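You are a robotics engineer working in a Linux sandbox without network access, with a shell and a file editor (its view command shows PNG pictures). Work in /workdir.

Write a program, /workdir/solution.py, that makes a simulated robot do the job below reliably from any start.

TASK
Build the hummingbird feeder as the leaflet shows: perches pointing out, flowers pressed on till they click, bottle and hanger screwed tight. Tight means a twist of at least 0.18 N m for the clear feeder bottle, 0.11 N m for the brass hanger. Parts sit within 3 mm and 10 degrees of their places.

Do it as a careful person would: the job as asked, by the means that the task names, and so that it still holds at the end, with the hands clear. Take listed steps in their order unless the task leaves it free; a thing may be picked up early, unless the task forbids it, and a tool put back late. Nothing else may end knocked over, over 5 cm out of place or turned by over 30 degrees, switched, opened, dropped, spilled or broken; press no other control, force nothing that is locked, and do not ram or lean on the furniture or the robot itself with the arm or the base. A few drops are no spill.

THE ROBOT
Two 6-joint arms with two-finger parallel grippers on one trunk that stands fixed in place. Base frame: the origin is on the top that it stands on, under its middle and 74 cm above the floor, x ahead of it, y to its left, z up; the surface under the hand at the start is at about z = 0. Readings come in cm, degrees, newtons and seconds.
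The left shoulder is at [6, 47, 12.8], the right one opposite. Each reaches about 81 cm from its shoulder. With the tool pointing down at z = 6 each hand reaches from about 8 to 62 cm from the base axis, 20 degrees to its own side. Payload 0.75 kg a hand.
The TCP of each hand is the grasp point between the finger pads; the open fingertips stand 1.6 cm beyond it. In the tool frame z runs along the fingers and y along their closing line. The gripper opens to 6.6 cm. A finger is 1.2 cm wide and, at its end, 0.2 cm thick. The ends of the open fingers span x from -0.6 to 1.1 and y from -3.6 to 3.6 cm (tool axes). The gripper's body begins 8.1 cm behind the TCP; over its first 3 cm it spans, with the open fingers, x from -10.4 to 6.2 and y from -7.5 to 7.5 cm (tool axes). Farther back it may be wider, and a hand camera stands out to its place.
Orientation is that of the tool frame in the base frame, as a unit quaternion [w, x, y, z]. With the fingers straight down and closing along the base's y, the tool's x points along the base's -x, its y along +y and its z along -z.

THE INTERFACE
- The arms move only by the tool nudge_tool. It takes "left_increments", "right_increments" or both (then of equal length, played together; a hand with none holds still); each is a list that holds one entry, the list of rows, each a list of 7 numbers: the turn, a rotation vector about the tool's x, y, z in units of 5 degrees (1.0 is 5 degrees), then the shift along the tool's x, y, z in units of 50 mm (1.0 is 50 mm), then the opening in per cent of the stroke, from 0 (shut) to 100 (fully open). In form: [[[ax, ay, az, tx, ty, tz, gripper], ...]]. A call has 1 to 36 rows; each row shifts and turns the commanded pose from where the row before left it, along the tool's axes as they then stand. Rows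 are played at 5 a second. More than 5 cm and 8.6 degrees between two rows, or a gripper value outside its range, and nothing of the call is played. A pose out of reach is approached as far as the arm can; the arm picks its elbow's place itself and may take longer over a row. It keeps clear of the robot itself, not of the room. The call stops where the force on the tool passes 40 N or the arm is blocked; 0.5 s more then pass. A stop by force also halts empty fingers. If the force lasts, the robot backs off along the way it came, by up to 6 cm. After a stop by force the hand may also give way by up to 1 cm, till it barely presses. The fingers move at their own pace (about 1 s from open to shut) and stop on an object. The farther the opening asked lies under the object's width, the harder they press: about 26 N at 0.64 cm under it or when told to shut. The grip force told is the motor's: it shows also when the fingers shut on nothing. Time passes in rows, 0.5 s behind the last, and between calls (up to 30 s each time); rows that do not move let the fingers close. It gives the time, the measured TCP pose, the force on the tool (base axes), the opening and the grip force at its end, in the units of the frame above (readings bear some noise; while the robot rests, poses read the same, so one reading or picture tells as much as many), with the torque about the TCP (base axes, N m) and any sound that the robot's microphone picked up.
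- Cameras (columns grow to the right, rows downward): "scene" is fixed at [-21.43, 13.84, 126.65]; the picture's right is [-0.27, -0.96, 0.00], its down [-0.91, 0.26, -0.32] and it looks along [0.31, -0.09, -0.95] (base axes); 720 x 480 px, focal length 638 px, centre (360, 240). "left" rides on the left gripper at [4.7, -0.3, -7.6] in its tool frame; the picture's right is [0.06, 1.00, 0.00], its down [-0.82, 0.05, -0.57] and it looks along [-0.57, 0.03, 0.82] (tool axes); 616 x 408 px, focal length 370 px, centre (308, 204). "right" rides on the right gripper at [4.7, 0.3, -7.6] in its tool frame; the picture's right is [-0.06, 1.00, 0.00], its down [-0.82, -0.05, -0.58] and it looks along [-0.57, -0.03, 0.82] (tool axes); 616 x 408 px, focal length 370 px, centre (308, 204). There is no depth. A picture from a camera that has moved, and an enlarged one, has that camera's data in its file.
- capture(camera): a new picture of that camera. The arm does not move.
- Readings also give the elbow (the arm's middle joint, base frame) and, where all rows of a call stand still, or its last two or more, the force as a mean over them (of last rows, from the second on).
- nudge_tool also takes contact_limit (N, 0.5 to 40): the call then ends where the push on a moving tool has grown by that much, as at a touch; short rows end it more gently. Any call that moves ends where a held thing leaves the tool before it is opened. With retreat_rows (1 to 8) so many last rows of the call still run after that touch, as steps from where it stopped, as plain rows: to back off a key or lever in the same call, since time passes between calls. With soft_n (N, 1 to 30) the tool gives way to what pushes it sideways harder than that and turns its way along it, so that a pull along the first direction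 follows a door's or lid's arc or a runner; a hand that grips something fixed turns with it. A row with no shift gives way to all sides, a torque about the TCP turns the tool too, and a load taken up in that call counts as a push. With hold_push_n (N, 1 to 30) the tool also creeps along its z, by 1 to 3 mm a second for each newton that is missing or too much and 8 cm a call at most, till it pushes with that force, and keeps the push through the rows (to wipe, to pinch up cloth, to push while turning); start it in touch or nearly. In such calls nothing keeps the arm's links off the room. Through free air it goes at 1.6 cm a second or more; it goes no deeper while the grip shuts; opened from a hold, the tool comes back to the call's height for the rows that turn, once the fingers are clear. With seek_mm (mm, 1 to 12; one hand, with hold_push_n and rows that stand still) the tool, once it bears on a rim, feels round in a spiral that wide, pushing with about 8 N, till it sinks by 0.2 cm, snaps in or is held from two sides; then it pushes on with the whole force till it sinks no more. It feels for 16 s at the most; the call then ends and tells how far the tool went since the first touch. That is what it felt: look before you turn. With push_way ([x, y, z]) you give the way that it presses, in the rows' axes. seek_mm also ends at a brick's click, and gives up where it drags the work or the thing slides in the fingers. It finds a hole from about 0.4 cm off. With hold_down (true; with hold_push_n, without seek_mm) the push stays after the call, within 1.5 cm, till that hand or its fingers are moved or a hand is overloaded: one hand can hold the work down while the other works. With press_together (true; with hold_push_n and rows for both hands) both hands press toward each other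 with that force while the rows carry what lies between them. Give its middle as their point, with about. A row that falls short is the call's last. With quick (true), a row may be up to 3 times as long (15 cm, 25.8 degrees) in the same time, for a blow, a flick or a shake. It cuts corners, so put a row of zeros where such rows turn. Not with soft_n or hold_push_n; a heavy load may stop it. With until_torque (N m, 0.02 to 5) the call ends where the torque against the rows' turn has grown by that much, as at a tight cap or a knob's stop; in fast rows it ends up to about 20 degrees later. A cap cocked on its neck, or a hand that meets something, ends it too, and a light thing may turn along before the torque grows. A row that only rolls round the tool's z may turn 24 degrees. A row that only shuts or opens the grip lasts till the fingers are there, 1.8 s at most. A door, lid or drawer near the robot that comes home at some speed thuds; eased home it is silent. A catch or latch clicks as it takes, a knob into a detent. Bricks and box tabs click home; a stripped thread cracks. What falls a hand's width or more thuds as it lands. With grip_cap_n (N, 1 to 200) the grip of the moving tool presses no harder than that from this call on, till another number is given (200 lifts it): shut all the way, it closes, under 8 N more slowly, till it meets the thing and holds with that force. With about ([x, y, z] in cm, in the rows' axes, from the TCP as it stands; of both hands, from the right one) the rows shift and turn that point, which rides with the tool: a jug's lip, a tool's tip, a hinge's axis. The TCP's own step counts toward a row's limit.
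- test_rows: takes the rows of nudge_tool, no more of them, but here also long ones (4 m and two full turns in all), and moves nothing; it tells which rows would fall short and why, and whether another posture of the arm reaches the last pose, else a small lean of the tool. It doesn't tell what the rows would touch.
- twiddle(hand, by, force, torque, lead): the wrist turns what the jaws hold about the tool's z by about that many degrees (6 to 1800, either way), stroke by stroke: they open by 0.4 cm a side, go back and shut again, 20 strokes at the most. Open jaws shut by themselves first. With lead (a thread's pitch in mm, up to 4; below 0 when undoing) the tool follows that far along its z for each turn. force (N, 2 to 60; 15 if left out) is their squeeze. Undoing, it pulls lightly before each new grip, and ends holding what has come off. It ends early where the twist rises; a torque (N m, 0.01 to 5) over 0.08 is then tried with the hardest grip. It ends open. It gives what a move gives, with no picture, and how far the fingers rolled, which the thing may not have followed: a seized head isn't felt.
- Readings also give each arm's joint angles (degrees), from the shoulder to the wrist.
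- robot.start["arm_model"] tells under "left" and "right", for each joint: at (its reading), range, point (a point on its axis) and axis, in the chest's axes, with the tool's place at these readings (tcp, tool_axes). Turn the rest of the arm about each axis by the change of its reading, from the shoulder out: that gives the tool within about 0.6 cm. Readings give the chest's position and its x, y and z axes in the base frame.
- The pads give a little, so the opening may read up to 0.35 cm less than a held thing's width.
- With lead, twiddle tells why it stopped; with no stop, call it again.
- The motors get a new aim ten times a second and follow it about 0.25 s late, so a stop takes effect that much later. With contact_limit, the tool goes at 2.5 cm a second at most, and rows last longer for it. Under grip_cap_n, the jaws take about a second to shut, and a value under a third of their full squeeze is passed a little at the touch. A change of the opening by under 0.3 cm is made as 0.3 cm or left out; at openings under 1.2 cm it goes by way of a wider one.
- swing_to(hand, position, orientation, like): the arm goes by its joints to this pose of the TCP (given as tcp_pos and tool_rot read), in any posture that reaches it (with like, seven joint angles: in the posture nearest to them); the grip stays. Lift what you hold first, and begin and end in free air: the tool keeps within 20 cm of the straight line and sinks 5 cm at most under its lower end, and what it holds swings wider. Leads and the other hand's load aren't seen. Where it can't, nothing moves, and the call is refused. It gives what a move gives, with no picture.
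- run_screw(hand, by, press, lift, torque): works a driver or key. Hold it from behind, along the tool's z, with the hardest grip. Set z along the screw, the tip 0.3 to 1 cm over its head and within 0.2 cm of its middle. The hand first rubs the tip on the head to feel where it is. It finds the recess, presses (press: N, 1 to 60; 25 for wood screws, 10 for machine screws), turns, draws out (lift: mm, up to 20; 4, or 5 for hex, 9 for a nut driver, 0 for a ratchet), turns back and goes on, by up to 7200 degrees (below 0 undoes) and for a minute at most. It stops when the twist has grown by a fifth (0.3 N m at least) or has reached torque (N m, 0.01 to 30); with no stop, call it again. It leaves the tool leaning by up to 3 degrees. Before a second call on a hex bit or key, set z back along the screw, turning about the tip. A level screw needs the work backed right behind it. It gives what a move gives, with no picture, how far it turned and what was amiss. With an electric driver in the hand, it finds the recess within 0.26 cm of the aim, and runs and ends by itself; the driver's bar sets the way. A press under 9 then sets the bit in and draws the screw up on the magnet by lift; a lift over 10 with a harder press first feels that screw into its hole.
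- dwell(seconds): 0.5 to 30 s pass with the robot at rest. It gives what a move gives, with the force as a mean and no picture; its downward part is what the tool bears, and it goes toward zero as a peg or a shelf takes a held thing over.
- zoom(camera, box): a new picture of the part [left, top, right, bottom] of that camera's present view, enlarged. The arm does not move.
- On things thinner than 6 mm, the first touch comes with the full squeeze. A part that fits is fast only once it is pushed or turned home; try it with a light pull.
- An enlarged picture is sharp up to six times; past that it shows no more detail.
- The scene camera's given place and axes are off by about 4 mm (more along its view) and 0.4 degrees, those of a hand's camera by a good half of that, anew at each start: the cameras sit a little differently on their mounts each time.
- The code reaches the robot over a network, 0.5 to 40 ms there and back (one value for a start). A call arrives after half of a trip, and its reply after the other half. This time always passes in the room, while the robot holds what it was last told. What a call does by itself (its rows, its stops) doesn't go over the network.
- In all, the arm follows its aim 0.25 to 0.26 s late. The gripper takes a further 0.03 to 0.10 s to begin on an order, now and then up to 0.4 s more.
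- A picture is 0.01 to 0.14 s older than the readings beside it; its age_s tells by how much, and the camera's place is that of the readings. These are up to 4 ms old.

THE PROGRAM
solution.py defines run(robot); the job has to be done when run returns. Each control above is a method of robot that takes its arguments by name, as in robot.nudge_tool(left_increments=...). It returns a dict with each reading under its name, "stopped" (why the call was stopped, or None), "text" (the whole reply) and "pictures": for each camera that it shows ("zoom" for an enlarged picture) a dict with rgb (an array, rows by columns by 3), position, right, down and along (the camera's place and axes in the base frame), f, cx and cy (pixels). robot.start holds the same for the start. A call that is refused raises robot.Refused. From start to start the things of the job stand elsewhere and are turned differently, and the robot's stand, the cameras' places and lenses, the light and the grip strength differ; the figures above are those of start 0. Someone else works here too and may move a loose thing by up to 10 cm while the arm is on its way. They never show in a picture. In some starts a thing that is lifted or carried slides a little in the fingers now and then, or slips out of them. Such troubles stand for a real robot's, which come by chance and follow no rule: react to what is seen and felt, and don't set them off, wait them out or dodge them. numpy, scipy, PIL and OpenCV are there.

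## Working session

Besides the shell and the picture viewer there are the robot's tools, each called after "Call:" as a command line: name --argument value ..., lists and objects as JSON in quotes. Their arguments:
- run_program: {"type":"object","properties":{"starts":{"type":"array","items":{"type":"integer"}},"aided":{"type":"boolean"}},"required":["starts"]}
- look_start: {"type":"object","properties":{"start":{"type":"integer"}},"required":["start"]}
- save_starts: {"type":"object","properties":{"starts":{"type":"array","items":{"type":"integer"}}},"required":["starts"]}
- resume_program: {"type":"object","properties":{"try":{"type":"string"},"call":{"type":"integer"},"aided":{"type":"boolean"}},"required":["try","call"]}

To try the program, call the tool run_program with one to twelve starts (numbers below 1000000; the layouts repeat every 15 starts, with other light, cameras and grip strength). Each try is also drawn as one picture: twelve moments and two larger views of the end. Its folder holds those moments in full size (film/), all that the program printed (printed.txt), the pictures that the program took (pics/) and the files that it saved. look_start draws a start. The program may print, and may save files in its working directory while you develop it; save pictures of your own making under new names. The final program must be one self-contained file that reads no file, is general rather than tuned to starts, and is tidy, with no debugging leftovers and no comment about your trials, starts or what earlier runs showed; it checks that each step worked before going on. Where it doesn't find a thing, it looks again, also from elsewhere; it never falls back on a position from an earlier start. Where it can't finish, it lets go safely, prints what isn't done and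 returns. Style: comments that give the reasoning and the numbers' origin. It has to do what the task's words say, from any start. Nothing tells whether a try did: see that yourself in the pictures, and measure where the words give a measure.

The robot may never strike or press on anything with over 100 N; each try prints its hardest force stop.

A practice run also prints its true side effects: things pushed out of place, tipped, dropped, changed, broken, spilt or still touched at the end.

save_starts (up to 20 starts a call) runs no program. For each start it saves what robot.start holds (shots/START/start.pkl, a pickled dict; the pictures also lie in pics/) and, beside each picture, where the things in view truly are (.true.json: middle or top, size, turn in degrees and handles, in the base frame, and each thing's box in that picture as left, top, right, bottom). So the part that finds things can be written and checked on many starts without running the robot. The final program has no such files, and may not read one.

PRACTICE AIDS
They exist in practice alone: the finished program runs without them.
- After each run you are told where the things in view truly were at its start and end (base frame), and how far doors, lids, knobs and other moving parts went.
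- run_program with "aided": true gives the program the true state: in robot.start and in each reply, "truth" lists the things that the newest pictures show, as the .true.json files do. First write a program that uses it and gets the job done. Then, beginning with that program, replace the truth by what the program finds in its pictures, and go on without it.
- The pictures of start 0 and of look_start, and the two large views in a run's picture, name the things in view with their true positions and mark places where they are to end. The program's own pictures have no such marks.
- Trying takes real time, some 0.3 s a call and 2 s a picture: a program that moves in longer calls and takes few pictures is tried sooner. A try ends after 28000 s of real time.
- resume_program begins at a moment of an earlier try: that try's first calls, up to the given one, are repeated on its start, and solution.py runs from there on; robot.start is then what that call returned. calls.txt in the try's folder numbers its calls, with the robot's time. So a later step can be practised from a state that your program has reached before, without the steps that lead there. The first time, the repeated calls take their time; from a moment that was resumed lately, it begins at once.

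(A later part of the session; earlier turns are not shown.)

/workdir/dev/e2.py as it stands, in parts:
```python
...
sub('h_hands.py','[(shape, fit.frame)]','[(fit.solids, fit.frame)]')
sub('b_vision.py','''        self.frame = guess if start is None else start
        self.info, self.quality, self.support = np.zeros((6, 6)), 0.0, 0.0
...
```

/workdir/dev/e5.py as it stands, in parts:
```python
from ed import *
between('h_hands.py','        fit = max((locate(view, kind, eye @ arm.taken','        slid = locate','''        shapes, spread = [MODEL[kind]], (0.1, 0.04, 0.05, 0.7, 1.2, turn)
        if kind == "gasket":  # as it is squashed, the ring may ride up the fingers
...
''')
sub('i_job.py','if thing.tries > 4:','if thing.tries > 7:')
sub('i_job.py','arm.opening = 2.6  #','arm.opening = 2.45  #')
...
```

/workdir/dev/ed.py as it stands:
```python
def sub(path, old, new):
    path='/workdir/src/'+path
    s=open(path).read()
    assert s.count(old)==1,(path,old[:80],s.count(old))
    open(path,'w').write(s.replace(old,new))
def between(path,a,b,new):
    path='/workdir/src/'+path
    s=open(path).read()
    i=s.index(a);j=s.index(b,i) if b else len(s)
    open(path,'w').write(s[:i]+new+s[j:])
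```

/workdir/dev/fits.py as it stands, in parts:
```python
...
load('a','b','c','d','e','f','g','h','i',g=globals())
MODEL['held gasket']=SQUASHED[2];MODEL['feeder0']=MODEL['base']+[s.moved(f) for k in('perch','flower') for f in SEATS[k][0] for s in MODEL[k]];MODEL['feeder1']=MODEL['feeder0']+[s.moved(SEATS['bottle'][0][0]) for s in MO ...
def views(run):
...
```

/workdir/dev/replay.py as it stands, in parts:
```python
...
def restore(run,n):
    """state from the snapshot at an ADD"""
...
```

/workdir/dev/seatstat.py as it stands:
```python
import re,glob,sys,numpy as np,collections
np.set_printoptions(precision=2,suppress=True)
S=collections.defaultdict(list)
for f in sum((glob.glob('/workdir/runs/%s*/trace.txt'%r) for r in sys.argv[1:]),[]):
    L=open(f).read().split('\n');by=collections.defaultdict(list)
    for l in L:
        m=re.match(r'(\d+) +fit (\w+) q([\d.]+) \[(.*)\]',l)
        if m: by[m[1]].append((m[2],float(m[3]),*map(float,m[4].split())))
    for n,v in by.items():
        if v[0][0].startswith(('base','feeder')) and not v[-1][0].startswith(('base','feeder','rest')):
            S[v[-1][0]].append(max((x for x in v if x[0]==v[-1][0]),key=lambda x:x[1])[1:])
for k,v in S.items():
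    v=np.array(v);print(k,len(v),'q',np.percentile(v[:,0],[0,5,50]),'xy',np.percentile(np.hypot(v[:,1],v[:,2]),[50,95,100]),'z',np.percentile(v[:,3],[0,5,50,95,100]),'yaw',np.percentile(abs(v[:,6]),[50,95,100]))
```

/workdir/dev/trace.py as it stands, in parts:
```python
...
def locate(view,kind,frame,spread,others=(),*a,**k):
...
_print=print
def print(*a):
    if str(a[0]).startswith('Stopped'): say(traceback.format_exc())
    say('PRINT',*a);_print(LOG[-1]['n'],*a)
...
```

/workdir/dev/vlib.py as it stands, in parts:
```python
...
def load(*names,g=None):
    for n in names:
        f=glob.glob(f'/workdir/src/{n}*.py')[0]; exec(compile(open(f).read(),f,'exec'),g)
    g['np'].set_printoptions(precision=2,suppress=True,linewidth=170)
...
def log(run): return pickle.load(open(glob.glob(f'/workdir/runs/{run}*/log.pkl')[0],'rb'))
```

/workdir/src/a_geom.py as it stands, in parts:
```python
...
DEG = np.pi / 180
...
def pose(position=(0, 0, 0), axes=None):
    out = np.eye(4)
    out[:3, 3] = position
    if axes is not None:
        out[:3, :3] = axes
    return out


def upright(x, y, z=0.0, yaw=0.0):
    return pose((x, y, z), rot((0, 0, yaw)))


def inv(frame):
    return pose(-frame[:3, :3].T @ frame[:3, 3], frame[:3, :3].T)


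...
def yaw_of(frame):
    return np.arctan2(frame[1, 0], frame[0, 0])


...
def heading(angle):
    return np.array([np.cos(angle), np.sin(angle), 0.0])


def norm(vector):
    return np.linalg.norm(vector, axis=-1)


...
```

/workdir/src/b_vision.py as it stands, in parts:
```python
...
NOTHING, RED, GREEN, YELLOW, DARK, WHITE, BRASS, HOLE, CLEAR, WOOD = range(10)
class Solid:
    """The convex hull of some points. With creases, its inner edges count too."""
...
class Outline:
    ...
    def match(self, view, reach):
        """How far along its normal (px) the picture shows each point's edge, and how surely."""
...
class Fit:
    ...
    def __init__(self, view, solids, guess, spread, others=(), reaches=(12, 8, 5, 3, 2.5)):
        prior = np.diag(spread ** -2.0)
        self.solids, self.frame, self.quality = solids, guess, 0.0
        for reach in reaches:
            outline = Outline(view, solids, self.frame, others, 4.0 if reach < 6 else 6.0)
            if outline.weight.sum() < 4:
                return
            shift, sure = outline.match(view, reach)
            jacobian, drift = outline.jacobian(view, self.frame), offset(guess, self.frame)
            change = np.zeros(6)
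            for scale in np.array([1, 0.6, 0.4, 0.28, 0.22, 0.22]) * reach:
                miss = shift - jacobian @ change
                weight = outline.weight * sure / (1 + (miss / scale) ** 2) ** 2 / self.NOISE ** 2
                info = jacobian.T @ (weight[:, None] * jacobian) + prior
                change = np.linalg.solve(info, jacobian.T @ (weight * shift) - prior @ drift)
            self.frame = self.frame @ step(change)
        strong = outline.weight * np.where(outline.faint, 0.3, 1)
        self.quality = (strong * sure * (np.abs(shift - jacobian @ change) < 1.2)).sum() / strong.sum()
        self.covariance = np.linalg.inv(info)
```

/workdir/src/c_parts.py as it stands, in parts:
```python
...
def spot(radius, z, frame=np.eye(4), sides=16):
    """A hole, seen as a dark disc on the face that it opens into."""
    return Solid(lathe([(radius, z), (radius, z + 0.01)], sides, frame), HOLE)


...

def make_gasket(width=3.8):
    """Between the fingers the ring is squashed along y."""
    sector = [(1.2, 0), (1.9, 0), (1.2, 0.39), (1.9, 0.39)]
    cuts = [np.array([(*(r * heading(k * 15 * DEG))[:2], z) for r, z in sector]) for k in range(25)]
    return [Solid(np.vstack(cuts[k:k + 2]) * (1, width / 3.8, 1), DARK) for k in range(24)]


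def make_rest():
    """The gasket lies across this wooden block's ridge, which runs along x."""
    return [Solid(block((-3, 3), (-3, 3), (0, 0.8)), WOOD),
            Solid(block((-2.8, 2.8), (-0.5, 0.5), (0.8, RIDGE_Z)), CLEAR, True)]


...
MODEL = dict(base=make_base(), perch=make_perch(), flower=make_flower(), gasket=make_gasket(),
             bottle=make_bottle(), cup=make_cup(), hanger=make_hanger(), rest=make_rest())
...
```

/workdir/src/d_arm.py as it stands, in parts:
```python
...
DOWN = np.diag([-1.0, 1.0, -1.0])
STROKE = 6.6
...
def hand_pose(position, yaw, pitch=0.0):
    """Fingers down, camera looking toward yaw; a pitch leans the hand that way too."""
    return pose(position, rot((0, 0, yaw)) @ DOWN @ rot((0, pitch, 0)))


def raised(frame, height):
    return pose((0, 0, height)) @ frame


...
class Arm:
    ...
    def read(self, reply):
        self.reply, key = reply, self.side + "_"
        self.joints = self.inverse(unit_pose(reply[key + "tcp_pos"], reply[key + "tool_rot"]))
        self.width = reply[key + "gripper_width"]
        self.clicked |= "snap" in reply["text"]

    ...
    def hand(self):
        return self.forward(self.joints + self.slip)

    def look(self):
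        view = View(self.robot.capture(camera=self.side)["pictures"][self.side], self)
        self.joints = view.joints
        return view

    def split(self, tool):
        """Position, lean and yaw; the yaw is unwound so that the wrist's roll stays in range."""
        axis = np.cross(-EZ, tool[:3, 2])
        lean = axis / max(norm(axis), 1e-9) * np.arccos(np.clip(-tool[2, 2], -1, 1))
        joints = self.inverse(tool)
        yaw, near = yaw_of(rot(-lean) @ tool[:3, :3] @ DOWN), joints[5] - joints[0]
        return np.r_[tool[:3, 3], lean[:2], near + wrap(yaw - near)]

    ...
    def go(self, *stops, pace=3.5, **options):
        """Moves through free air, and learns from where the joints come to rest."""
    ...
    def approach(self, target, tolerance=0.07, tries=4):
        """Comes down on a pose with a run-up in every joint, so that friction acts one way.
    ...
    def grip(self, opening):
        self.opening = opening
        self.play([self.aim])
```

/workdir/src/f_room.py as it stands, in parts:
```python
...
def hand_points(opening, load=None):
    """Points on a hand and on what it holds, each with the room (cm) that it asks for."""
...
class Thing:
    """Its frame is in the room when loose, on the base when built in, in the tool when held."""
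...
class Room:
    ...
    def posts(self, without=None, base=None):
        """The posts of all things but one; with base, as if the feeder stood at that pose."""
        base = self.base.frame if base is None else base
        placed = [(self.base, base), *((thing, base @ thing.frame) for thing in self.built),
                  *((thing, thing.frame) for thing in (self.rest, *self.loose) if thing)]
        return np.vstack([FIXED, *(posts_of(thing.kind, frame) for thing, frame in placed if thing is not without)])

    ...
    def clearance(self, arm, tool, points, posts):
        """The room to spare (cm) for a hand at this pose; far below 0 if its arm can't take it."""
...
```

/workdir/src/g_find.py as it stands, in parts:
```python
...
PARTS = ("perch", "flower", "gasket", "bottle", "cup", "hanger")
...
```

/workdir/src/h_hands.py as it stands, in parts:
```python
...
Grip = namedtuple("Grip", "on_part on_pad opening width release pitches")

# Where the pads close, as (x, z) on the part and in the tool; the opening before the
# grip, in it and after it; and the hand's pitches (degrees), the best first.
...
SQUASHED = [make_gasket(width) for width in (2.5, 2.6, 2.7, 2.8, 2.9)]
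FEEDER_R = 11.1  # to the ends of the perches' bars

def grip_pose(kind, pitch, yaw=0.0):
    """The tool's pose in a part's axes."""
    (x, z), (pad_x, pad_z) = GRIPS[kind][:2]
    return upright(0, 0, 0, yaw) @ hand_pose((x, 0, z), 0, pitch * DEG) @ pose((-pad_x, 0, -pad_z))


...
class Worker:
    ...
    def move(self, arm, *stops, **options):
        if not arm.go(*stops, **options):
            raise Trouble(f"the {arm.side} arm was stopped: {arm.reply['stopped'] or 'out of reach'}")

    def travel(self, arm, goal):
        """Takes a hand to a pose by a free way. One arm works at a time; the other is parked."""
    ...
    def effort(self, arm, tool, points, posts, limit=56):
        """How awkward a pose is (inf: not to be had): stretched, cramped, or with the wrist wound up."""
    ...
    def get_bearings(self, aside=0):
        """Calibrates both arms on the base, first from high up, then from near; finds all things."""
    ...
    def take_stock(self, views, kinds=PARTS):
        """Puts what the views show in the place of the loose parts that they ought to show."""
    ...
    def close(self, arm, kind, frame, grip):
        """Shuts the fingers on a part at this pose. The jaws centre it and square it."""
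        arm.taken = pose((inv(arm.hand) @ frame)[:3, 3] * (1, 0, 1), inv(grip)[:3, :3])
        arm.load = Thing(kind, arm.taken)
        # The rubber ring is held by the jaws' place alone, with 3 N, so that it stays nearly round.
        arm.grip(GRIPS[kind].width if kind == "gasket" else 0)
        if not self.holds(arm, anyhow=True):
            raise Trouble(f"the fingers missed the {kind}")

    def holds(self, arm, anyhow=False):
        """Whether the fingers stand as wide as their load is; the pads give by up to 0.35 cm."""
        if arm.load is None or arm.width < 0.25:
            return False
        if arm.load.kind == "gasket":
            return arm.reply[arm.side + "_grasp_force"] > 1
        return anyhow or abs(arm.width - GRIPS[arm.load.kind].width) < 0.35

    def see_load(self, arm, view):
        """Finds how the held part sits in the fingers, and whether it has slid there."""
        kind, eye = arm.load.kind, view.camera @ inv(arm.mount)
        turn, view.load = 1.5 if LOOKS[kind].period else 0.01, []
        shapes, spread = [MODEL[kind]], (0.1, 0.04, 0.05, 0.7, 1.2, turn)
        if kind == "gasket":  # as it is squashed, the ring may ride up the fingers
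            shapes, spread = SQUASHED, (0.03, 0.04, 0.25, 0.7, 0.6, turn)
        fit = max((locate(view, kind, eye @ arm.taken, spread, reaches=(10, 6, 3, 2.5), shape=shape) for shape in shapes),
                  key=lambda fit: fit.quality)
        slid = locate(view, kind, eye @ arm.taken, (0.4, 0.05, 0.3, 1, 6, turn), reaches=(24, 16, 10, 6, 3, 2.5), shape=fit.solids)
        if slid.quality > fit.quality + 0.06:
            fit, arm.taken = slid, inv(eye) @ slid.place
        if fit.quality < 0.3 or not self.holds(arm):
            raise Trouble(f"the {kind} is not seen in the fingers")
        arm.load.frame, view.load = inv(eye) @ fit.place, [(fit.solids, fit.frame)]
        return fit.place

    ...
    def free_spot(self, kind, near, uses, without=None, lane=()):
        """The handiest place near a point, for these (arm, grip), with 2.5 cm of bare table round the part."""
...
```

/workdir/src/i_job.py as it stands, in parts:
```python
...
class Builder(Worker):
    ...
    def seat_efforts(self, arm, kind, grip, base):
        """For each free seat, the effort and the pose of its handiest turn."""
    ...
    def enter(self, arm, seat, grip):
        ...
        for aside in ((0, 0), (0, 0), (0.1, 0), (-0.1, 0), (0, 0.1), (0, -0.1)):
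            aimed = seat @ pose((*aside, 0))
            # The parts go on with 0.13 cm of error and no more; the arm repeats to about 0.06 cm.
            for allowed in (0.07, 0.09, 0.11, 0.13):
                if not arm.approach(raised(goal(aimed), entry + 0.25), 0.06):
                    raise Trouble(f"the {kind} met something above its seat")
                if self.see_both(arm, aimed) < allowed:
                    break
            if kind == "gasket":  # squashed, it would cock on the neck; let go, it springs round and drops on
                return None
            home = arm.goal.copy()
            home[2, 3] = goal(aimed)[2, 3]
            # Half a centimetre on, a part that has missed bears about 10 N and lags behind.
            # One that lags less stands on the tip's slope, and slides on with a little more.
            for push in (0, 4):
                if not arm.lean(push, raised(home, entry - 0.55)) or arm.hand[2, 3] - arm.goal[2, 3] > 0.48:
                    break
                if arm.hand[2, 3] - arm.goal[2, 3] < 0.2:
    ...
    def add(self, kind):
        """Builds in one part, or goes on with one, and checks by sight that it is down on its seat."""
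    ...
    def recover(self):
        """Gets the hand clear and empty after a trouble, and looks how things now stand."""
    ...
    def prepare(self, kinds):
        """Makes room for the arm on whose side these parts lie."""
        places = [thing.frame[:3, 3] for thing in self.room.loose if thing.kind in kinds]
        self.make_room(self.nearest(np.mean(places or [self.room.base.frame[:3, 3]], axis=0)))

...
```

```bash
cd /workdir; python3 dev/seatstat.py 031 033; cat > dev/slidstat.py <<'E'
import re,glob,sys,numpy as np,collections
np.set_printoptions(precision=2,suppress=True,linewidth=200)
S=collections.defaultdict(list)
for f in sum((glob.glob('/workdir/runs/%s*/trace.txt'%r) for r in sys.argv[1:]),[]):
    L=open(f).read().split('\n')
    for i,l in enumerate(L):
        if 'load vs taken' in l:
            m=[re.match(r'(\d+) +fit (\w+) q([\d.]+) \[(.*)\]',x) for x in L[i-2:i]]
            if all(m):
                q0,q1=float(m[0][3]),float(m[1][3]);S[m[0][2]].append((q0,q1-q0,*map(float,m[0][4].split())))
                if q1>q0+.055: print(f[14:-10],m[0][1],m[0][2],q0,np.array(m[0][4].split(),float),q1,np.array(m[1][4].split(),float))
for k,v in S.items():
    v=np.array(v);print(k,len(v),'q',np.percentile(v[:,0],[0,5,50]),'gain',np.percentile(v[:,1],[50,95]),'mean',v[:,2:].mean(0),'sd',v[:,2:].std(0))
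E
python3 dev/slidstat.py 026 031 033
```

```text
perch 74 q [0.49 0.69 0.82] xy [0.61 1.14 3.63] z [-4.7  -3.14 -1.2   0.3   0.8 ] yaw [0.3  0.83 1.7 ]
flower 122 q [0.82 0.89 0.94] xy [0.54 1.   1.08] z [-0.6  -0.29  1.35  2.5   2.7 ] yaw [0.4  1.39 6.8 ]
gasket 64 q [0.   0.01 0.02] xy [0.26 1.53 2.7 ] z [-6.9  -0.9   0.25  3.39  6.3 ] yaw [0. 0. 0.]
bottle 71 q [0.1  0.21 0.81] xy [0.22 0.67 1.02] z [-4.1  -1.65  2.7   6.05  6.7 ] yaw [0. 0. 0.]
cup 9 q [0.84 0.84 0.86] xy [0.67 1.07 1.13] z [-3.   -2.72 -2.   -1.36 -1.2 ] yaw [0. 0. 0.]
hanger 149 q [0.49 0.59 0.69] xy [0.41 0.95 1.34] z [-0.5   0.08  1.6   3.26  3.8 ] yaw [ 2.2  31.92 46.3 ]
026_start12 166 flower 0.86 [ 0.2 -0.1  0.3  0.   0.1  0.4] 0.94 [-0.  -0.2  1.   0.1 -1.2  0.4]
026_start12 185 flower 0.88 [ 0.6  0.   0.4  0.   0.4 -0.2] 0.97 [ 0.3 -0.1  1.4  0.1 -1.2 -0.3]
026_start12 249 flower 0.83 [ 0.9 -0.2  0.2  0.1 -0.   0.1] 0.89 [ 0.8 -0.2  0.6  0.2 -1.3  0.1]
026_start8 138 perch 0.68 [ 0.6  0.1 -0.1 -0.   1.4  0.3] 0.81 [ 1.3  0.1 -2.2 -0.1  0.6  0.2]
026_start13 83 perch 0.68 [ 0.5  0.1  0.1 -0.1 -0.4  0.3] 0.75 [ 1.   0.2 -1.3 -0.3 -1.2  0.2]
026_start13 179 flower 0.84 [ 0.9  0.1  0.4 -0.1  0.1  0.6] 0.91 [ 0.7  0.   1.   0.  -1.2  0.5]
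026_start13 196 flower 0.65 [ 1.2  0.1  0.4 -0.1  0.5 -0.3] 0.87 [ 0.7  0.   1.9  0.  -1.   0.5]
026_start13 222 flower 0.71 [ 0.4 -0.   0.4  0.1  0.4 -0.3] 0.79 [-0.  -0.1  1.5  0.2 -1.2 -0.6]
026_start13 260 flower 0.77 [ 1.1  0.   0.4  0.   0.3 -0.1] 0.85 [ 0.8 -0.1  1.5  0.1 -0.5 -0.3]
026_start14 109 perch 0.87 [-0.  -0.1  0.  -0.   0.2  0.2] 0.93 [ 0.4 -0.1 -1.1 -0.1 -0.4  0.2]
026_start14 198 perch 0.78 [ 0.8 -0.2  0.3  0.  -0.1 -0.3] 0.84 [-0.2 -0.1  1.7 -0.   0.7 -0.7]
026_start14 219 flower 0.88 [ 0.8 -0.3  0.5  0.2  0.5  0.1] 0.94 [ 0.4 -0.3  1.5  0.3 -0.9  0.2]
026_start14 224 flower 0.84 [ 0.8 -0.3  0.5  0.2  0.3  0.2] 0.92 [ 0.3 -0.3  1.5  0.2 -0.8  0.4]
026_start14 245 flower 0.83 [ 1.5 -0.3  0.5  0.2  0.2  0.3] 0.91 [ 1.2 -0.3  1.4  0.2 -1.7  0.2]
026_start14 271 flower 0.72 [ 0.7 -0.3  0.1  0.2  0.1 -0. ] 0.79 [ 0.6 -0.3  0.7  0.3 -1.5 -0.1]
026_start14 295 flower 0.79 [ 1.5 -0.1  0.6  0.2  0.4 -0.1] 0.86 [ 1.3 -0.1  1.2  0.4 -1.7 -0.1]
026_start10 83 perch 0.75 [-0.4  0.  -0.2  0.1  1.9 -0. ] 0.84 [ 0.4  0.1 -2.4  0.1  0.9  0. ]
026_start10 101 perch 0.68 [ 1.6 -0.1  0.4  0.4 -0.5  0.6] 0.79 [-0.4  0.1  2.8  0.7  0.5  0.2]
026_start10 129 perch 0.64 [ 3.  -0.1  0.8  0.1 -1.2  0.8] 0.77 [-0.5 -0.1  4.8  0.4  0.1  0.6]
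026_start10 197 flower 0.47 [ 1.7  0.3  0.3 -0.2  0.2 -0. ] 0.63 [ 1.   0.3  1.8 -0.1  0.  -0. ]
026_start10 209 flower 0.61 [ 0.  -0.1  0.2  0.1 -0.5 -0.4] 0.7 [-0.  -0.   0.7  0.3 -1.1 -0.2]
026_start10 304 flower 0.56 [-0.   0.  -0.2 -0.  -0.1  0. ] 0.79 [-0.1  0.1 -2.2 -0.  -0.8  0.6]
026_start2 72 perch 0.79 [ 1.   0.1  0.4 -0.2 -1.3 -0.3] 0.86 [ 0.1  0.1  2.6  0.1 -0.1 -0.2]
026_start2 94 perch 0.84 [-1.4  0.2  0.1 -0.1 -0.  -0. ] 0.9 [-2.   0.1  1.2  0.1  0.7  0.2]
026_start2 193 flower 0.81 [ 0.9  0.   0.5 -0.   0.2 -0.4] 0.92 [ 0.5  0.1  1.6  0.1 -1.3 -0.4]
026_start2 222 flower 0.82 [ 0.9  0.   0.3 -0.   0.1 -0. ] 0.92 [ 0.7  0.1  0.9  0.  -1.2 -0.1]
026_start2 250 flower 0.88 [ 0.2  0.  -0.1 -0.1 -0.1 -0.3] 0.95 [ 0.2  0.   0.  -0.1 -1.1 -0.3]
026_start5 127 perch 0.75 [ 0.7  0.2  0.7 -0.1 -0.4 -0.1] 0.83 [-0.8  0.2  2.1  0.1  0.4 -0.3]
026_start5 202 flower 0.82 [ 1.3  0.1  0.5 -0.   0.1  0.1] 0.88 [ 1.1  0.   1.1 -0.1 -0.3  0.1]
031_start9 72 perch 0.72 [ 1.4 -0.   0.1  0.2 -0.8 -0.3] 0.81 [ 1.8  0.  -1.1  0.3 -1.6 -0.3]
031_start9 98 perch 0.72 [ 1.  -0.   0.3  0.  -0.1 -0.3] 0.86 [-0.7  0.1  2.3  0.3  0.7 -0.5]
031_start9 115 perch 0.61 [ 0.7 -0.1  0.5 -0.1  0.3  0.8] 0.7 [-0.5 -0.1  1.8 -0.1  1.1  0.7]
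031_start9 180 flower 0.77 [-0.4  0.1  0.3 -0.  -0.   0. ] 0.84 [-0.8  0.1  1.5  0.2 -0.5  0.1]
031_start9 201 flower 0.38 [ 1.4  0.   0.3 -0.   0.8  0.3] 0.95 [ 0.3  0.   3.4  0.  -1.6 -0.1]
031_start9 495 hanger 0.44 [ 0.4 -0.1  0.1  0.1  0.4 -0.1] 0.5 [ 1.4 -0.2 -1.5  1.   1.5 -0.4]
031_start5 67 perch 0.66 [ 0.3  0.  -0.  -0.  -0.4  0.1] 0.75 [ 1.   0.1 -1.4 -0.1 -1.   0. ]
031_start5 83 perch 0.73 [ 1.   0.   0.4  0.2 -1.3  0.4] 0.81 [ 0.2 -0.   2.2  0.1 -0.3  0.4]
031_start5 134 perch 0.63 [ 1.4 -0.1  0.1  0.2 -0.4  0.3] 0.7 [ 2.1 -0.  -1.5  0.3 -1.5  0.4]
031_start5 233 flower 0.73 [ 0.   0.   0.2 -0.   0.5  0.3] 0.81 [-0.4 -0.   1.3  0.  -1.   0.2]
031_start5 253 flower 0.61 [ 0.5  0.   0.3 -0.   0.5  0.1] 0.89 [-0.  -0.1  2.   0.  -0.7  0. ]
031_start5 282 flower 0.84 [-0.1  0.   0.5 -0.  -0.3  0. ] 0.93 [-0.4 -0.   1.4 -0.1 -0.1 -0.1]
031_start6 191 flower 0.77 [ 1.5  0.1  0.5 -0.1  0.5 -0.2] 0.85 [ 1.1  0.   1.7 -0.1 -1.2 -0.1]
031_start6 210 flower 0.81 [-0.4  0.  -0.2 -0.1  0.2  0.1] 0.87 [-0.4  0.   0.  -0.1 -0.9  0. ]
031_start6 212 flower 0.85 [-0.4  0.1  0.  -0.2  0.2  0. ] 0.91 [-0.5  0.   0.5 -0.2 -1.2  0. ]
031_start6 230 flower 0.61 [ 0.8 -0.2  0.3  0.1 -0.1  0.2] 0.67 [ 0.2 -0.3  1.2  0.  -0.9 -0.1]
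031_start13 107 perch 0.82 [ 1.5  0.1  0.5 -0.2  0.1 -0.3] 0.9 [ 0.9 -0.   1.2 -0.2  0.6 -0.1]
031_start13 128 perch 0.68 [ 0.5  0.   0.  -0.2 -0.1 -0.4] 0.78 [ 1.   0.1 -1.3 -0.5 -1.  -0.5]
031_start13 229 flower 0.84 [ 0.5 -0.2  0.5  0.1 -0.1 -0.3] 0.96 [ 0.2 -0.2  1.3  0.2 -1.3 -0.2]
031_start4 115 perch 0.76 [-0.  -0.2 -0.1  0.2  0.3 -0.9] 0.94 [ 1.  -0.2 -1.3  0.1 -0.2 -0.7]
031_start4 185 flower 0.56 [ 0.8 -0.1  0.3  0.1  0.1 -0.1] 0.88 [ 0.2 -0.2  2.3  0.2 -0.4 -0.2]
031_start4 187 flower 0.81 [-0.  -0.   0.1 -0.1 -0.1  0. ] 0.89 [-0.1 -0.   0.7 -0.  -1.8  0. ]
031_start4 206 flower 0.56 [ 0.8 -0.3  0.1  0.1  0.2  0.7] 0.65 [ 0.8 -0.5  1.2  0.2 -2.6  0.1]
031_start4 210 flower 0.6 [ 0.   0.   0.  -0.1  0.1  0. ] 0.66 [-0.2 -0.1  0.5 -0.2  0.1 -0. ]
031_start4 241 flower 0.82 [ 0.6 -0.2  0.5  0.1  0.3  0.6] 0.92 [ 0.2 -0.2  1.5  0.1 -1.5  0.6]
031_start4 280 flower 0.53 [ 0.3 -0.1  0.2  0.   0.3 -0.2] 0.88 [-0.5 -0.2  2.4  0.2 -0.1 -0.1]
031_start4 282 flower 0.79 [-0.1 -0.   0.2  0.  -0.1 -0. ] 0.9 [-0.2 -0.   0.8  0.  -1.7  0. ]
031_start4 308 flower 0.5 [ 1.1 -0.1  0.2  0.1  0.2 -0.5] 0.75 [ 0.6  0.1  2.4  0.1  0.  -1. ]
031_start4 320 flower 0.78 [-0.1  0.1  0.2  0.  -0.4 -0.4] 0.84 [-0.1  0.1  0.7  0.1 -1.1 -0.4]
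031_start4 397 bottle 0.76 [-0.1  0.4  1.9  0.4 -0.2 -0. ] 0.82 [-0.1  0.7  2.1  0.5 -0.2  0. ]
031_start8 145 perch 0.69 [ 0.9  0.1  0.1 -0.1 -0.2  0.1] 0.81 [ 1.6  0.1 -1.8 -0.3 -1.2 -0. ]
031_start8 275 flower 0.72 [ 0.3 -0.   0.3  0.1  0.2 -0.6] 0.8 [-0.1  0.   1.6  0.  -0.9 -0.3]
031_start8 530 hanger 0.46 [-0.3  0.  -0.   0.2  0.8  1. ] 0.59 [-1.3  0.   1.2 -0.1  1.3  0.9]
033_start108 162 flower 0.81 [ 0.   0.   0.3  0.  -0.2 -0.3] 0.92 [-0.2 -0.   1.   0.1 -1.3 -0.2]
033_start101 157 flower 0.77 [ 0.  -0.1  0.4  0.1 -0.5 -0.5] 0.83 [-0.1 -0.1  1.   0.1 -1.3 -0.5]
033_start101 177 flower 0.78 [ 0.3  0.1  0.6 -0.   0.1 -0.3] 0.87 [ 0.1  0.   1.3 -0.1 -0.9 -0.3]
033_start101 198 flower 0.71 [-0.  -0.   0.4  0.   0.4 -0.3] 0.85 [-0.5 -0.1  1.8  0.2 -0.6 -0.2]
033_start101 221 flower 0.02 [ 0.2 -0.   0.   0.   0.1  0. ] 0.79 [-3.1 -0.   0.6  0.2 -8.3 -2.7]
033_start105 73 perch 0.83 [ 2.2  0.   0.5 -0.1 -0.5 -0.5] 0.89 [ 1.5 -0.1  2.1 -0.   0.3 -0.5]
033_start105 138 perch 0.61 [-1.4 -0.  -0.5 -0.1  3.7 -0.2] 0.72 [-1.   0.  -0.8 -0.   4.4 -0.3]
033_start105 216 flower 0.84 [ 0.1 -0.1  0.4  0.   0.2 -0.1] 0.92 [-0.1 -0.2  1.2  0.1 -1.1 -0.2]
033_start105 271 flower 0.86 [ 0.3  0.1  0.2 -0.  -0.3 -0.2] 0.92 [ 0.2  0.1  0.6 -0.  -1.3 -0.2]
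033_start105 276 flower 0.82 [ 0.3  0.1  0.1 -0.1  0.1 -0.1] 0.91 [ 0.3  0.1  0.5  0.  -1.1 -0.2]
033_start105 540 hanger 0.26 [ 1.2  0.1  0.3 -0.2  0.1 -0.8] 0.39 [ 0.5 -0.1  1.6 -0.4  0.3 -0.8]
033_start105 568 hanger 0.34 [ 0.8 -0.   0.2  0.1  0.3 -0.4] 0.47 [ 1.   0.   0.1  0.4 -0.7 -1.1]
033_start111 189 flower 0.76 [ 1.5  0.1  0.5 -0.   0.6 -0.1] 0.85 [ 0.9 -0.   2.  -0.1 -1.1 -0.2]
033_start111 212 flower 0.81 [ 0.5  0.   0.4  0.1  0.2 -0.1] 0.9 [ 0.2 -0.1  1.5 -0.2 -0.7 -0.1]
033_start111 231 flower 0.47 [ 0.7  0.1  0.3 -0.1  0.4  0.5] 0.85 [-0.4  0.1  2.5  0.5 -0.8 -0.6]
033_start111 255 flower 0.75 [ 0.  -0.   0.4  0.  -0.3  0.3] 0.89 [-0.2 -0.1  1.6 -0.  -0.4  0.1]
033_start111 290 flower 0.86 [ 0.2 -0.1  0.1  0.  -0.2 -0.1] 0.94 [ 0.1 -0.1  0.4  0.1 -1.7 -0.2]
033_start102 107 perch 0.49 [-1.8 -0.1 -0.3 -0.  -0.4 -0.4] 0.9 [-1.9 -0.1 -1.3 -0.1  8.  -0.3]
033_start102 175 flower 0.9 [ 1.   0.1  0.6 -0.   0.4  0. ] 0.96 [ 0.7  0.1  1.4  0.1 -0.5  0. ]
033_start102 177 flower 0.81 [ 1.1  0.1  0.5 -0.1  0.6  0.2] 0.94 [ 0.6  0.   1.8  0.1 -1.1  0.2]
033_start102 199 flower 0.53 [-0.3  0.1  0.1 -0.1 -0.5 -0.1] 0.84 [ 1.   0.1  0.   0.1 -6.5 -0.9]
033_start104 261 flower 0.83 [ 0.9  0.4  0.4 -0.2  0.  -0.3] 0.89 [ 0.7  0.3  1.1 -0.3 -0.8 -0.3]
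033_start104 296 flower 0.81 [ 0.5  0.2  0.4 -0.2 -0.1 -0.2] 0.94 [ 0.3  0.2  1.1 -0.2 -1.7 -0.2]
033_start104 323 flower 0.72 [-0.8  0.1  0.1 -0.1 -0.6  1.3] 0.85 [-1.1  0.1  1.  -0.2 -1.2  2. ]
033_start104 455 flower 0.86 [-0.4  0.2 -0.2 -0.2  0.3  1.4] 0.92 [-0.9  0.2  0.1 -0.2  2.   1.4]
033_start104 457 flower 0.85 [-0.4  0.2 -0.1 -0.2  0.3  1.5] 0.93 [-0.9  0.2  0.1 -0.2  2.2  1.5]
033_start100 73 perch 0.64 [ 0.   0.2  0.3 -0.2 -2.  -0. ] 0.7 [-1.4 -0.   3.5  0.1 -0.2  0.4]
033_start100 75 perch 0.58 [ 0.3  0.1  0.1  0.1 -1.3  0.2] 0.65 [ 3.3  0.1 -6.   0.3 -4.6  0.4]
033_start100 107 perch 0.76 [ 0.9 -0.   0.3  0.1 -0.5 -0.5] 0.83 [-0.8 -0.1  2.3  0.3  0.3 -0.5]
033_start100 128 perch 0.74 [ 1.2 -0.   0.4 -0.  -1.2 -0.3] 0.81 [-1.9 -0.1  3.8  0.1 -0.2 -0.2]
033_start100 155 perch 0.74 [ 0.1  0.   0.6 -0.  -3.3 -0.2] 0.85 [-0.7 -0.1  3.4  0.3 -0.6 -0.1]
033_start100 214 flower 0.46 [ 0.7 -0.   0.2  0.1  0.8 -0.4] 0.89 [-0.1 -0.2  2.9  0.4 -0.7 -0. ]
033_start100 429 flower 0.62 [ 0.9 -0.1  0.3  0.2  0.8 -0.2] 0.77 [ 0.4 -0.2  1.4  0.   1.3  0.1]
033_start100 456 flower 0.69 [ 0.3  0.   0.1 -0.1 -0.7  0. ] 0.79 [ 0.4  0.   0.4 -0.  -2.4 -0.3]
033_start106 140 perch 0.87 [ 0.8 -0.1  0.2 -0.  -0.3 -0. ] 0.95 [ 1.2 -0.1 -1.  -0.  -1.  -0. ]
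033_start106 160 flower 0.79 [ 0.3 -0.2  0.4  0.1  0.2  0.1] 0.94 [-0.2 -0.2  1.6  0.3 -1.4  0.1]
033_start106 181 flower 0.84 [ 0.5 -0.2  0.3  0.1  0.1  0.3] 0.91 [ 0.2 -0.3  1.   0.2 -1.3  0.4]
033_start106 206 flower 0.69 [ 0.7 -0.   0.3 -0.   0.  -0.1] 0.76 [ 0.5 -0.1  0.8 -0.  -1.3 -0.1]
033_start106 260 flower 0.79 [ 0.1  0.   0.3 -0.1  0.1 -0.3] 0.85 [-0.2 -0.   1.   0.  -1.  -0.2]
perch 390 q [0.49 0.63 0.79] gain [0.   0.07] mean [ 0.45  0.02  0.16 -0.01 -0.14  0.  ] sd [0.64 0.12 0.21 0.1  0.73 0.42]
flower 402 q [0.02 0.63 0.86] gain [0.   0.11] mean [ 0.32  0.    0.16  0.    0.01 -0.02] sd [0.5  0.12 0.19 0.1  0.3  0.34]
bottle 49 q [0.72 0.73 0.84] gain [0.01 0.05] mean [0.11 0.17 1.26 0.18 0.03 0.  ] sd [0.52 0.34 0.52 0.24 0.23 0.  ]
cup 51 q [0.63 0.68 0.72] gain [0.   0.03] mean [ 0.46 -0.03  0.65  0.11  0.18  0.  ] sd [0.46 0.14 0.43 0.13 0.27 0.  ]
hanger 57 q [0.26 0.37 0.52] gain [0.01 0.07] mean [ 0.44 -0.05  0.18  0.17  0.48  0.46] sd [0.63 0.08 0.17 0.27 0.35 0.83]
```

```bash
cd /workdir; cp -r src dev/src_033
cd dev; python3 - <<'E'
from ed import *
between('c_parts.py','def make_gasket','def make_rest','''def make_gasket():
    sector = [(1.2, 0), (1.9, 0), (1.2, 0.39), (1.9, 0.39)]
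    cuts = [np.array([(*(r * heading(k * 15 * DEG))[:2], z) for r, z in sector]) for k in range(25)]
    return [Solid(np.vstack(cuts[k:k + 2]), DARK) for k in range(24)]


''')
between('h_hands.py','# Where the pads close','FEEDER_R =','''# Where the pads close, on the part and as (x, z) in the tool; the opening before the
# grip, in it and after it; and the hand's pitches (degrees), the best first.
# What is screwed in lies on the tool's axis, so that the last joint alone turns it.
# The rubber ring is taken by its wall, so that it stays round.
GRIPS = dict(base=Grip((0, 0, 3.2), (0.3, 1.0), 4.0, 2.11, 3.6, (0,)),
             perch=Grip((0, 0, 1.2), (0.3, 1.14), 3.6, 1.52, 2.8, (10, 20, 0, -10, 30, -20)),
             flower=Grip((0.27, 0, 1.45), (0.1, 0.75), 4.4, 2.45, 3.8, (0, 10, -10, 20, 30)),
             gasket=Grip((0, 1.53, 0.2), (0.33, 1.28), 1.6, 0.65, 1.3, (0, 10, -10)),
             bottle=Grip((0, 0, 10), (0, 0.42), STROKE, 5.45, STROKE, (0,)),
             cup=Grip((0, 0, 1.5), (0.2, 0.82), STROKE, 5.15, STROKE, (0, 10, -10, 20)),
             hanger=Grip((0, 0, 0.9), (0, 1.17), 4.0, 2.25, 4.0, (0,)))
''')
sub('h_hands.py','''    (x, z), (pad_x, pad_z) = GRIPS[kind][:2]
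    return upright(0, 0, 0, yaw) @ hand_pose((x, 0, z), 0, pitch * DEG) @ pose((-pad_x, 0, -pad_z))
''','''    point, (pad_x, pad_z) = GRIPS[kind][:2]
    return upright(0, 0, 0, yaw) @ hand_pose(point, 0, pitch * DEG) @ pose((-pad_x, 0, -pad_z))
''')
between('h_hands.py','        arm.taken = pose((inv(arm.hand)','        if not self.holds(arm, anyhow=True):','''        arm.taken = inv(grip)
        arm.taken[[0, 2], 3] = (inv(arm.hand) @ frame)[[0, 2], 3]
        arm.load = Thing(kind, arm.taken)
        arm.grip(0)
''')
sub('h_hands.py','''        if arm.load.kind == "gasket":
            return arm.reply[arm.side + "_grasp_force"] > 1
''','')
between('h_hands.py','        shapes, spread = [MODEL[kind]]','        if fit.quality < 0.3 or','''        fit = locate(view, kind, eye @ arm.taken, (0.1, 0.04, 0.07, 0.7, 1.2, turn), reaches=(10, 6, 3, 2.5))
        slid = locate(view, kind, eye @ arm.taken, (0.4, 0.1, 0.3, 2, 6, turn), reaches=(24, 16, 10, 6, 3, 2.5))
        # A shift along the line of sight hardly shows, so it takes better proof than others.
        if slid.quality > fit.quality + 0.05 + 0.35 * abs(norm(slid.frame[:3, 3]) - norm(fit.frame[:3, 3])):
            fit, arm.taken = slid, inv(eye) @ slid.place
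''')
sub('h_hands.py','[(fit.solids, fit.frame)]','[(MODEL[kind], fit.frame)]')
sub('b_vision.py','self.solids, self.frame, self.quality = solids, guess, 0.0','self.frame, self.quality = guess, 0.0')
sub('i_job.py','''            if kind == "gasket":  # squashed, it would cock on the neck; let go, it springs round and drops on
''','''            if kind == "gasket":  # a finger is in its hole; let go, it drops on
''')
E
sed -i "s/MODEL\['held gasket'\]=SQUASHED\[2\];//" fits.py; sed -i "/held gasket/d" trace.py
cat > xg.py <<'E'

def build(s):
    s.get_bearings();s.prepare(PARTS[2:]);R=s.room;out=[]
    def z(A):
        T={t['name']:t for t in A.robot.capture(camera=A.side)['truth']}
        if 'black gasket' not in T: return None
        g,b=T['black gasket'],T['feeder base'];a=b['yaw']*DEG;d=np.array(g['centre'][:2])-b['centre'][:2]-.55*np.array([-np.sin(a),np.cos(a)])
        return (*d,g['centre'][2],g['tilt'])
    lg=s.let_go;o=[]
    def let_go(A):
        if A.load.kind=='gasket' and (A.hand@A.load.frame)[2,3]>3: o.append('[%.1f %.1f %.1f/%d]'%(z(A) or (9,9,9,9)))
        return lg(A)
    s.let_go=let_go
    for k in range(7):
        o.clear()
        try:
            for _ in range(4):
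                s.add('gasket')
                if R.built: o.append('%.1f/%d%s'%(*(z(s.busy) or (9,9,9,9))[2:],'+' if R.built[-1].fast else ''))
                if R.built and R.built[-1].fast: break
            out.append(' '.join(o));A=s.busy
            if not R.built[-1].fast: break
            R.built.pop();F=upright(*R.base.frame[:2,3],2.2,yaw_of(A.hand@DOWN4));A.opening=4.4
            g=hand_pose((0,0,0.08),0)@pose((-.33,0,-1.62))
            s.move(A,raised(F@g,2.5));A.approach(F@g,.1,2);A.grip(3.2);s.move(A,raised(A.goal,1.1),pace=.5);A.opening=2.6
            for _ in range(3):
                if A.go(raised(F@g,3),pace=.3): break
            A.load=Thing('gasket',inv(g));spot=s.free_spot('gasket',F[:3,3],[(A,g),(A,grip_pose('gasket',0))]);s.travel(A,raised(spot@g,.5));A.grip(4.4);A.load=None;s.move(A,raised(A.hand,5))
            R.loose.append(Thing('gasket',spot));s.take_stock([A.look()],['gasket'])
        except Trouble as e: out.append(' '.join(o)+str(e)[-30:]);R.built=[];s.recover()
    _print(out)
DOWN4=pose(axes=DOWN)
Builder.build=build
E
cd ..; dev/mk.sh dev/xg.py
```

```text
(no output)
```

Call:
run_program --starts '[13,28,43]' --aided true

```text
start 13: the program ran to its end; ended at 234 s after 106 calls; force stops 0; side effects: none; picture: runs/034_start13/film.png
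truly, at the start (base frame, cm): feeder base middle [14.4, 5.9, 2.0], turned -89.0 degrees; green perch middle [27.1, 17.0, 0.8], turned -89.0 degrees; green perch middle [26.8, 34.3, 0.8], turned -72.0 degrees; clear feeder bottle middle [18.3, -7.9, 7.1], turned -91.0 degrees
truly, at the end (base frame, cm): feeder base middle [20.4, 1.9, 2.0], turned -90.0 degrees; green perch middle [16.9, 20.7, 0.8], turned -99.0 degrees; green perch middle [17.4, 29.2, 0.8], turned -107.0 degrees; green perch middle [18.1, 35.8, 0.8], turned -83.0 degrees; green perch middle [27.1, 17.0, 0.8], turned -89.0 degrees; green perch middle [26.8, 34.3, 0.8], turned -72.0 degrees; yellow flower middle [2.3, 10.1, 0.8], turned -122.0 degrees; yellow flower middle [3.4, 33.6, 0.8], turned -108.0 degrees; yellow flower middle [7.6, 26.5, 0.8], turned -82.0 degrees; clear feeder bottle middle [20.0, -15.8, 7.1], turned -46.0 degrees
['no room to put the gasket down', 'no room to put the gasket down', 'no room to put the gasket down', 'no room to put the gasket down', 'no room to put the gasket down', 'no room to put the gasket down', 'no room to put the gasket down']
106 Not built in: 5 x perch, 5 x flower, 1 x gasket, 1 x bottle, 1 x cup, 1 x hanger.

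start 28: the program ran to its end; ended at 235 s after 107 calls; force stops 0; side effects: none; picture: runs/034_start28/film.png
truly, at the start (base frame, cm): feeder base middle [14.4, 5.9, 2.0], turned -89.0 degrees; green perch middle [27.1, 17.0, 0.8], turned -89.0 degrees; green perch middle [26.8, 34.3, 0.8], turned -72.0 degrees; red ant guard cup middle [13.9, -26.6, 1.0], turned -78.0 degrees; clear feeder bottle middle [18.3, -7.9, 7.1], turned -91.0 degrees; brass hanger middle [-1.9, -24.4, 2.1], turned -129.0 degrees; leaflet middle [45.4, 3.5, 13.3], turned -100.0 degrees
truly, at the end (base frame, cm): feeder base middle [20.4, 1.9, 2.0], turned -90.0 degrees; green perch middle [16.9, 20.7, 0.8], turned -99.0 degrees; green perch middle [17.4, 29.2, 0.8], turned -107.0 degrees; green perch middle [18.1, 35.8, 0.8], turned -83.0 degrees; green perch middle [27.1, 17.0, 0.8], turned -89.0 degrees; green perch middle [26.8, 34.3, 0.8], turned -72.0 degrees; red ant guard cup middle [13.9, -26.6, 1.0], turned -78.0 degrees; yellow flower middle [2.3, 10.1, 0.8], turned -122.0 degrees; yellow flower middle [3.4, 33.6, 0.8], turned -108.0 degrees; yellow flower middle [7.6, 26.5, 0.8], turned -82.0 degrees; clear feeder bottle middle [16.0, -15.9, 7.1], turned -45.0 degrees; brass hanger middle [-1.9, -24.4, 2.1], turned -129.0 degrees
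['no room to put the gasket down', 'no room to put the gasket down', 'no room to put the gasket down', 'no room to put the gasket down', 'no room to put the gasket down', 'no room to put the gasket down', 'no room to put the gasket down']
107 Not built in: 5 x perch, 5 x flower, 1 x gasket, 1 x bottle, 1 x cup, 1 x hanger.

start 43: the program ran to its end; ended at 232 s after 106 calls; force stops 0; side effects: none; picture: runs/034_start43/film.png
truly, at the start (base frame, cm): feeder base middle [14.4, 5.9, 2.0], turned -89.0 degrees; green perch middle [16.9, 20.7, 0.8], turned -99.0 degrees; green perch middle [17.4, 29.2, 0.8], turned -107.0 degrees; green perch middle [18.1, 35.8, 0.8], turned -83.0 degrees; green perch middle [27.1, 17.0, 0.8], turned -89.0 degrees; green perch middle [26.8, 34.3, 0.8], turned -72.0 degrees; black gasket middle [8.1, -8.1, 2.0], turned -81.0 degrees; red ant guard cup middle [13.9, -26.6, 1.0], turned -78.0 degrees; yellow flower middle [2.3, 10.1, 0.8], turned -122.0 degrees; yellow flower middle [-0.2, 25.5, 0.8], turned -104.0 degrees; yellow flower middle [3.4, 33.6, 0.8], turned -108.0 degrees; yellow flower middle [7.3, 20.6, 0.8], turned -104.0 degrees; yellow flower middle [7.6, 26.5, 0.8], turned -82.0 degrees; clear feeder bottle middle [18.3, -7.9, 7.1], turned -91.0 degrees; brass hanger middle [-1.9, -24.4, 2.1], turned -129.0 degrees
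truly, at the end (base frame, cm): feeder base middle [20.4, 2.0, 2.0], turned -89.0 degrees; green perch middle [16.9, 20.7, 0.8], turned -99.0 degrees; green perch middle [17.4, 29.2, 0.8], turned -107.0 degrees; green perch middle [18.1, 35.8, 0.8], turned -83.0 degrees; green perch middle [27.1, 17.0, 0.8], turned -89.0 degrees; green perch middle [26.8, 34.3, 0.8], turned -72.0 degrees; black gasket middle [8.1, -8.1, 2.0], turned -81.0 degrees; red ant guard cup middle [13.9, -26.6, 1.0], turned -78.0 degrees; yellow flower middle [2.3, 10.1, 0.8], turned -122.0 degrees; yellow flower middle [-0.2, 25.5, 0.8], turned -104.0 degrees; yellow flower middle [3.4, 33.6, 0.8], turned -108.0 degrees; yellow flower middle [7.3, 20.6, 0.8], turned -104.0 degrees; yellow flower middle [7.6, 26.5, 0.8], turned -82.0 degrees; clear feeder bottle middle [17.8, -16.0, 7.1], turned -46.0 degrees; brass hanger middle [-1.9, -24.4, 2.1], turned -129.0 degrees
['no room to put the gasket down', 'no room to put the gasket down', 'no room to put the gasket down', 'no room to put the gasket down', 'no room to put the gasket down', 'no room to put the gasket down', 'no room to put the gasket down']
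106 Not built in: 5 x perch, 5 x flower, 1 x gasket, 1 x bottle, 1 x cup, 1 x hanger.
```

```bash
cd /workdir/dev; grep -n "ADD\|SHIFT\|find gasket\|rest" ../runs/034_start13/trace.txt | head -12 | cut -c1-100; cat > t6.py <<'E'
from replay import *
L=log('034_start13');n=next(e['n'] for e in L if 'room' in e)
B=restore('034_start13',n);R=B.room;A=B.arms[1];t=[t for t in R.loose if t.kind=='gasket'][0];P=hand_points(1.6);posts=R.posts(t)
print(t.frame[:3,3],R.rest.frame[:3,3],yaw_of(R.rest.frame)/DEG)
for p in (0,15,30,45):
    print(p,*['%.1f/%.1f'%(B.effort(A,T,P,posts),R.clearance(A,T,P,posts)) for y in range(0,360,30) for T in [t.frame@grip_pose('gasket',p,y*DEG)]])
print([e for e,_ in B.seat_efforts(A,'gasket',grip_pose('gasket',0),R.base.frame)])
E
python3 t6.py
```

```text
21:28    find gasket (8.2 -8.0 up)
22:28       fit rest q0.87 [ 0.1 -0.1 -0.2 -0.  -0.   9.2]
55:45    find gasket (8.0 -8.3 up)
56:45       fit rest q0.91 [ 0.6 -0.4 -0.3  0.  -0.  12.5]
60:45 SHIFT bottle
70:58 SHIFT BASE [ 24.61 -67.78   0.     0.     0.     0.  ] [20.86  1.68]
78:70 ADD gasket cpu 37
79:70 SHIFT gasket
84:75 ADD gasket cpu 42
85:75 SHIFT gasket
90:80 ADD gasket cpu 50
91:80 SHIFT gasket
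[ 7.98 -8.35  1.8 ] [ 8.04 -8.39  0.  ] 9.200020733206763
0 inf/-0.7 inf/-0.1 inf/-0.2 inf/-0.3 inf/-2.0 inf/-1.2 2.1/0.2 inf/-0.0 inf/-0.2 inf/-10.0 inf/-0.3 inf/-0.3
15 0.9/0.3 2.0/0.0 inf/-1.2 inf/-1.2 inf/-3.0 inf/-2.7 inf/-1.0 inf/-0.6 inf/-0.2 inf/-10.0 inf/-0.9 inf/-1.4
30 2.1/0.0 2.0/0.2 inf/-1.9 inf/-3.0 inf/-3.1 inf/-2.9 inf/-2.7 inf/-0.9 inf/-0.0 inf/-0.5 inf/-1.0 inf/-2.9
45 inf/-1.8 inf/-1.4 inf/-1.4 inf/-4.3 inf/-4.1 inf/-4.1 inf/-3.5 inf/-0.9 inf/-0.2 inf/-0.5 inf/-2.2 inf/-3.3
[np.float64(inf)]
```

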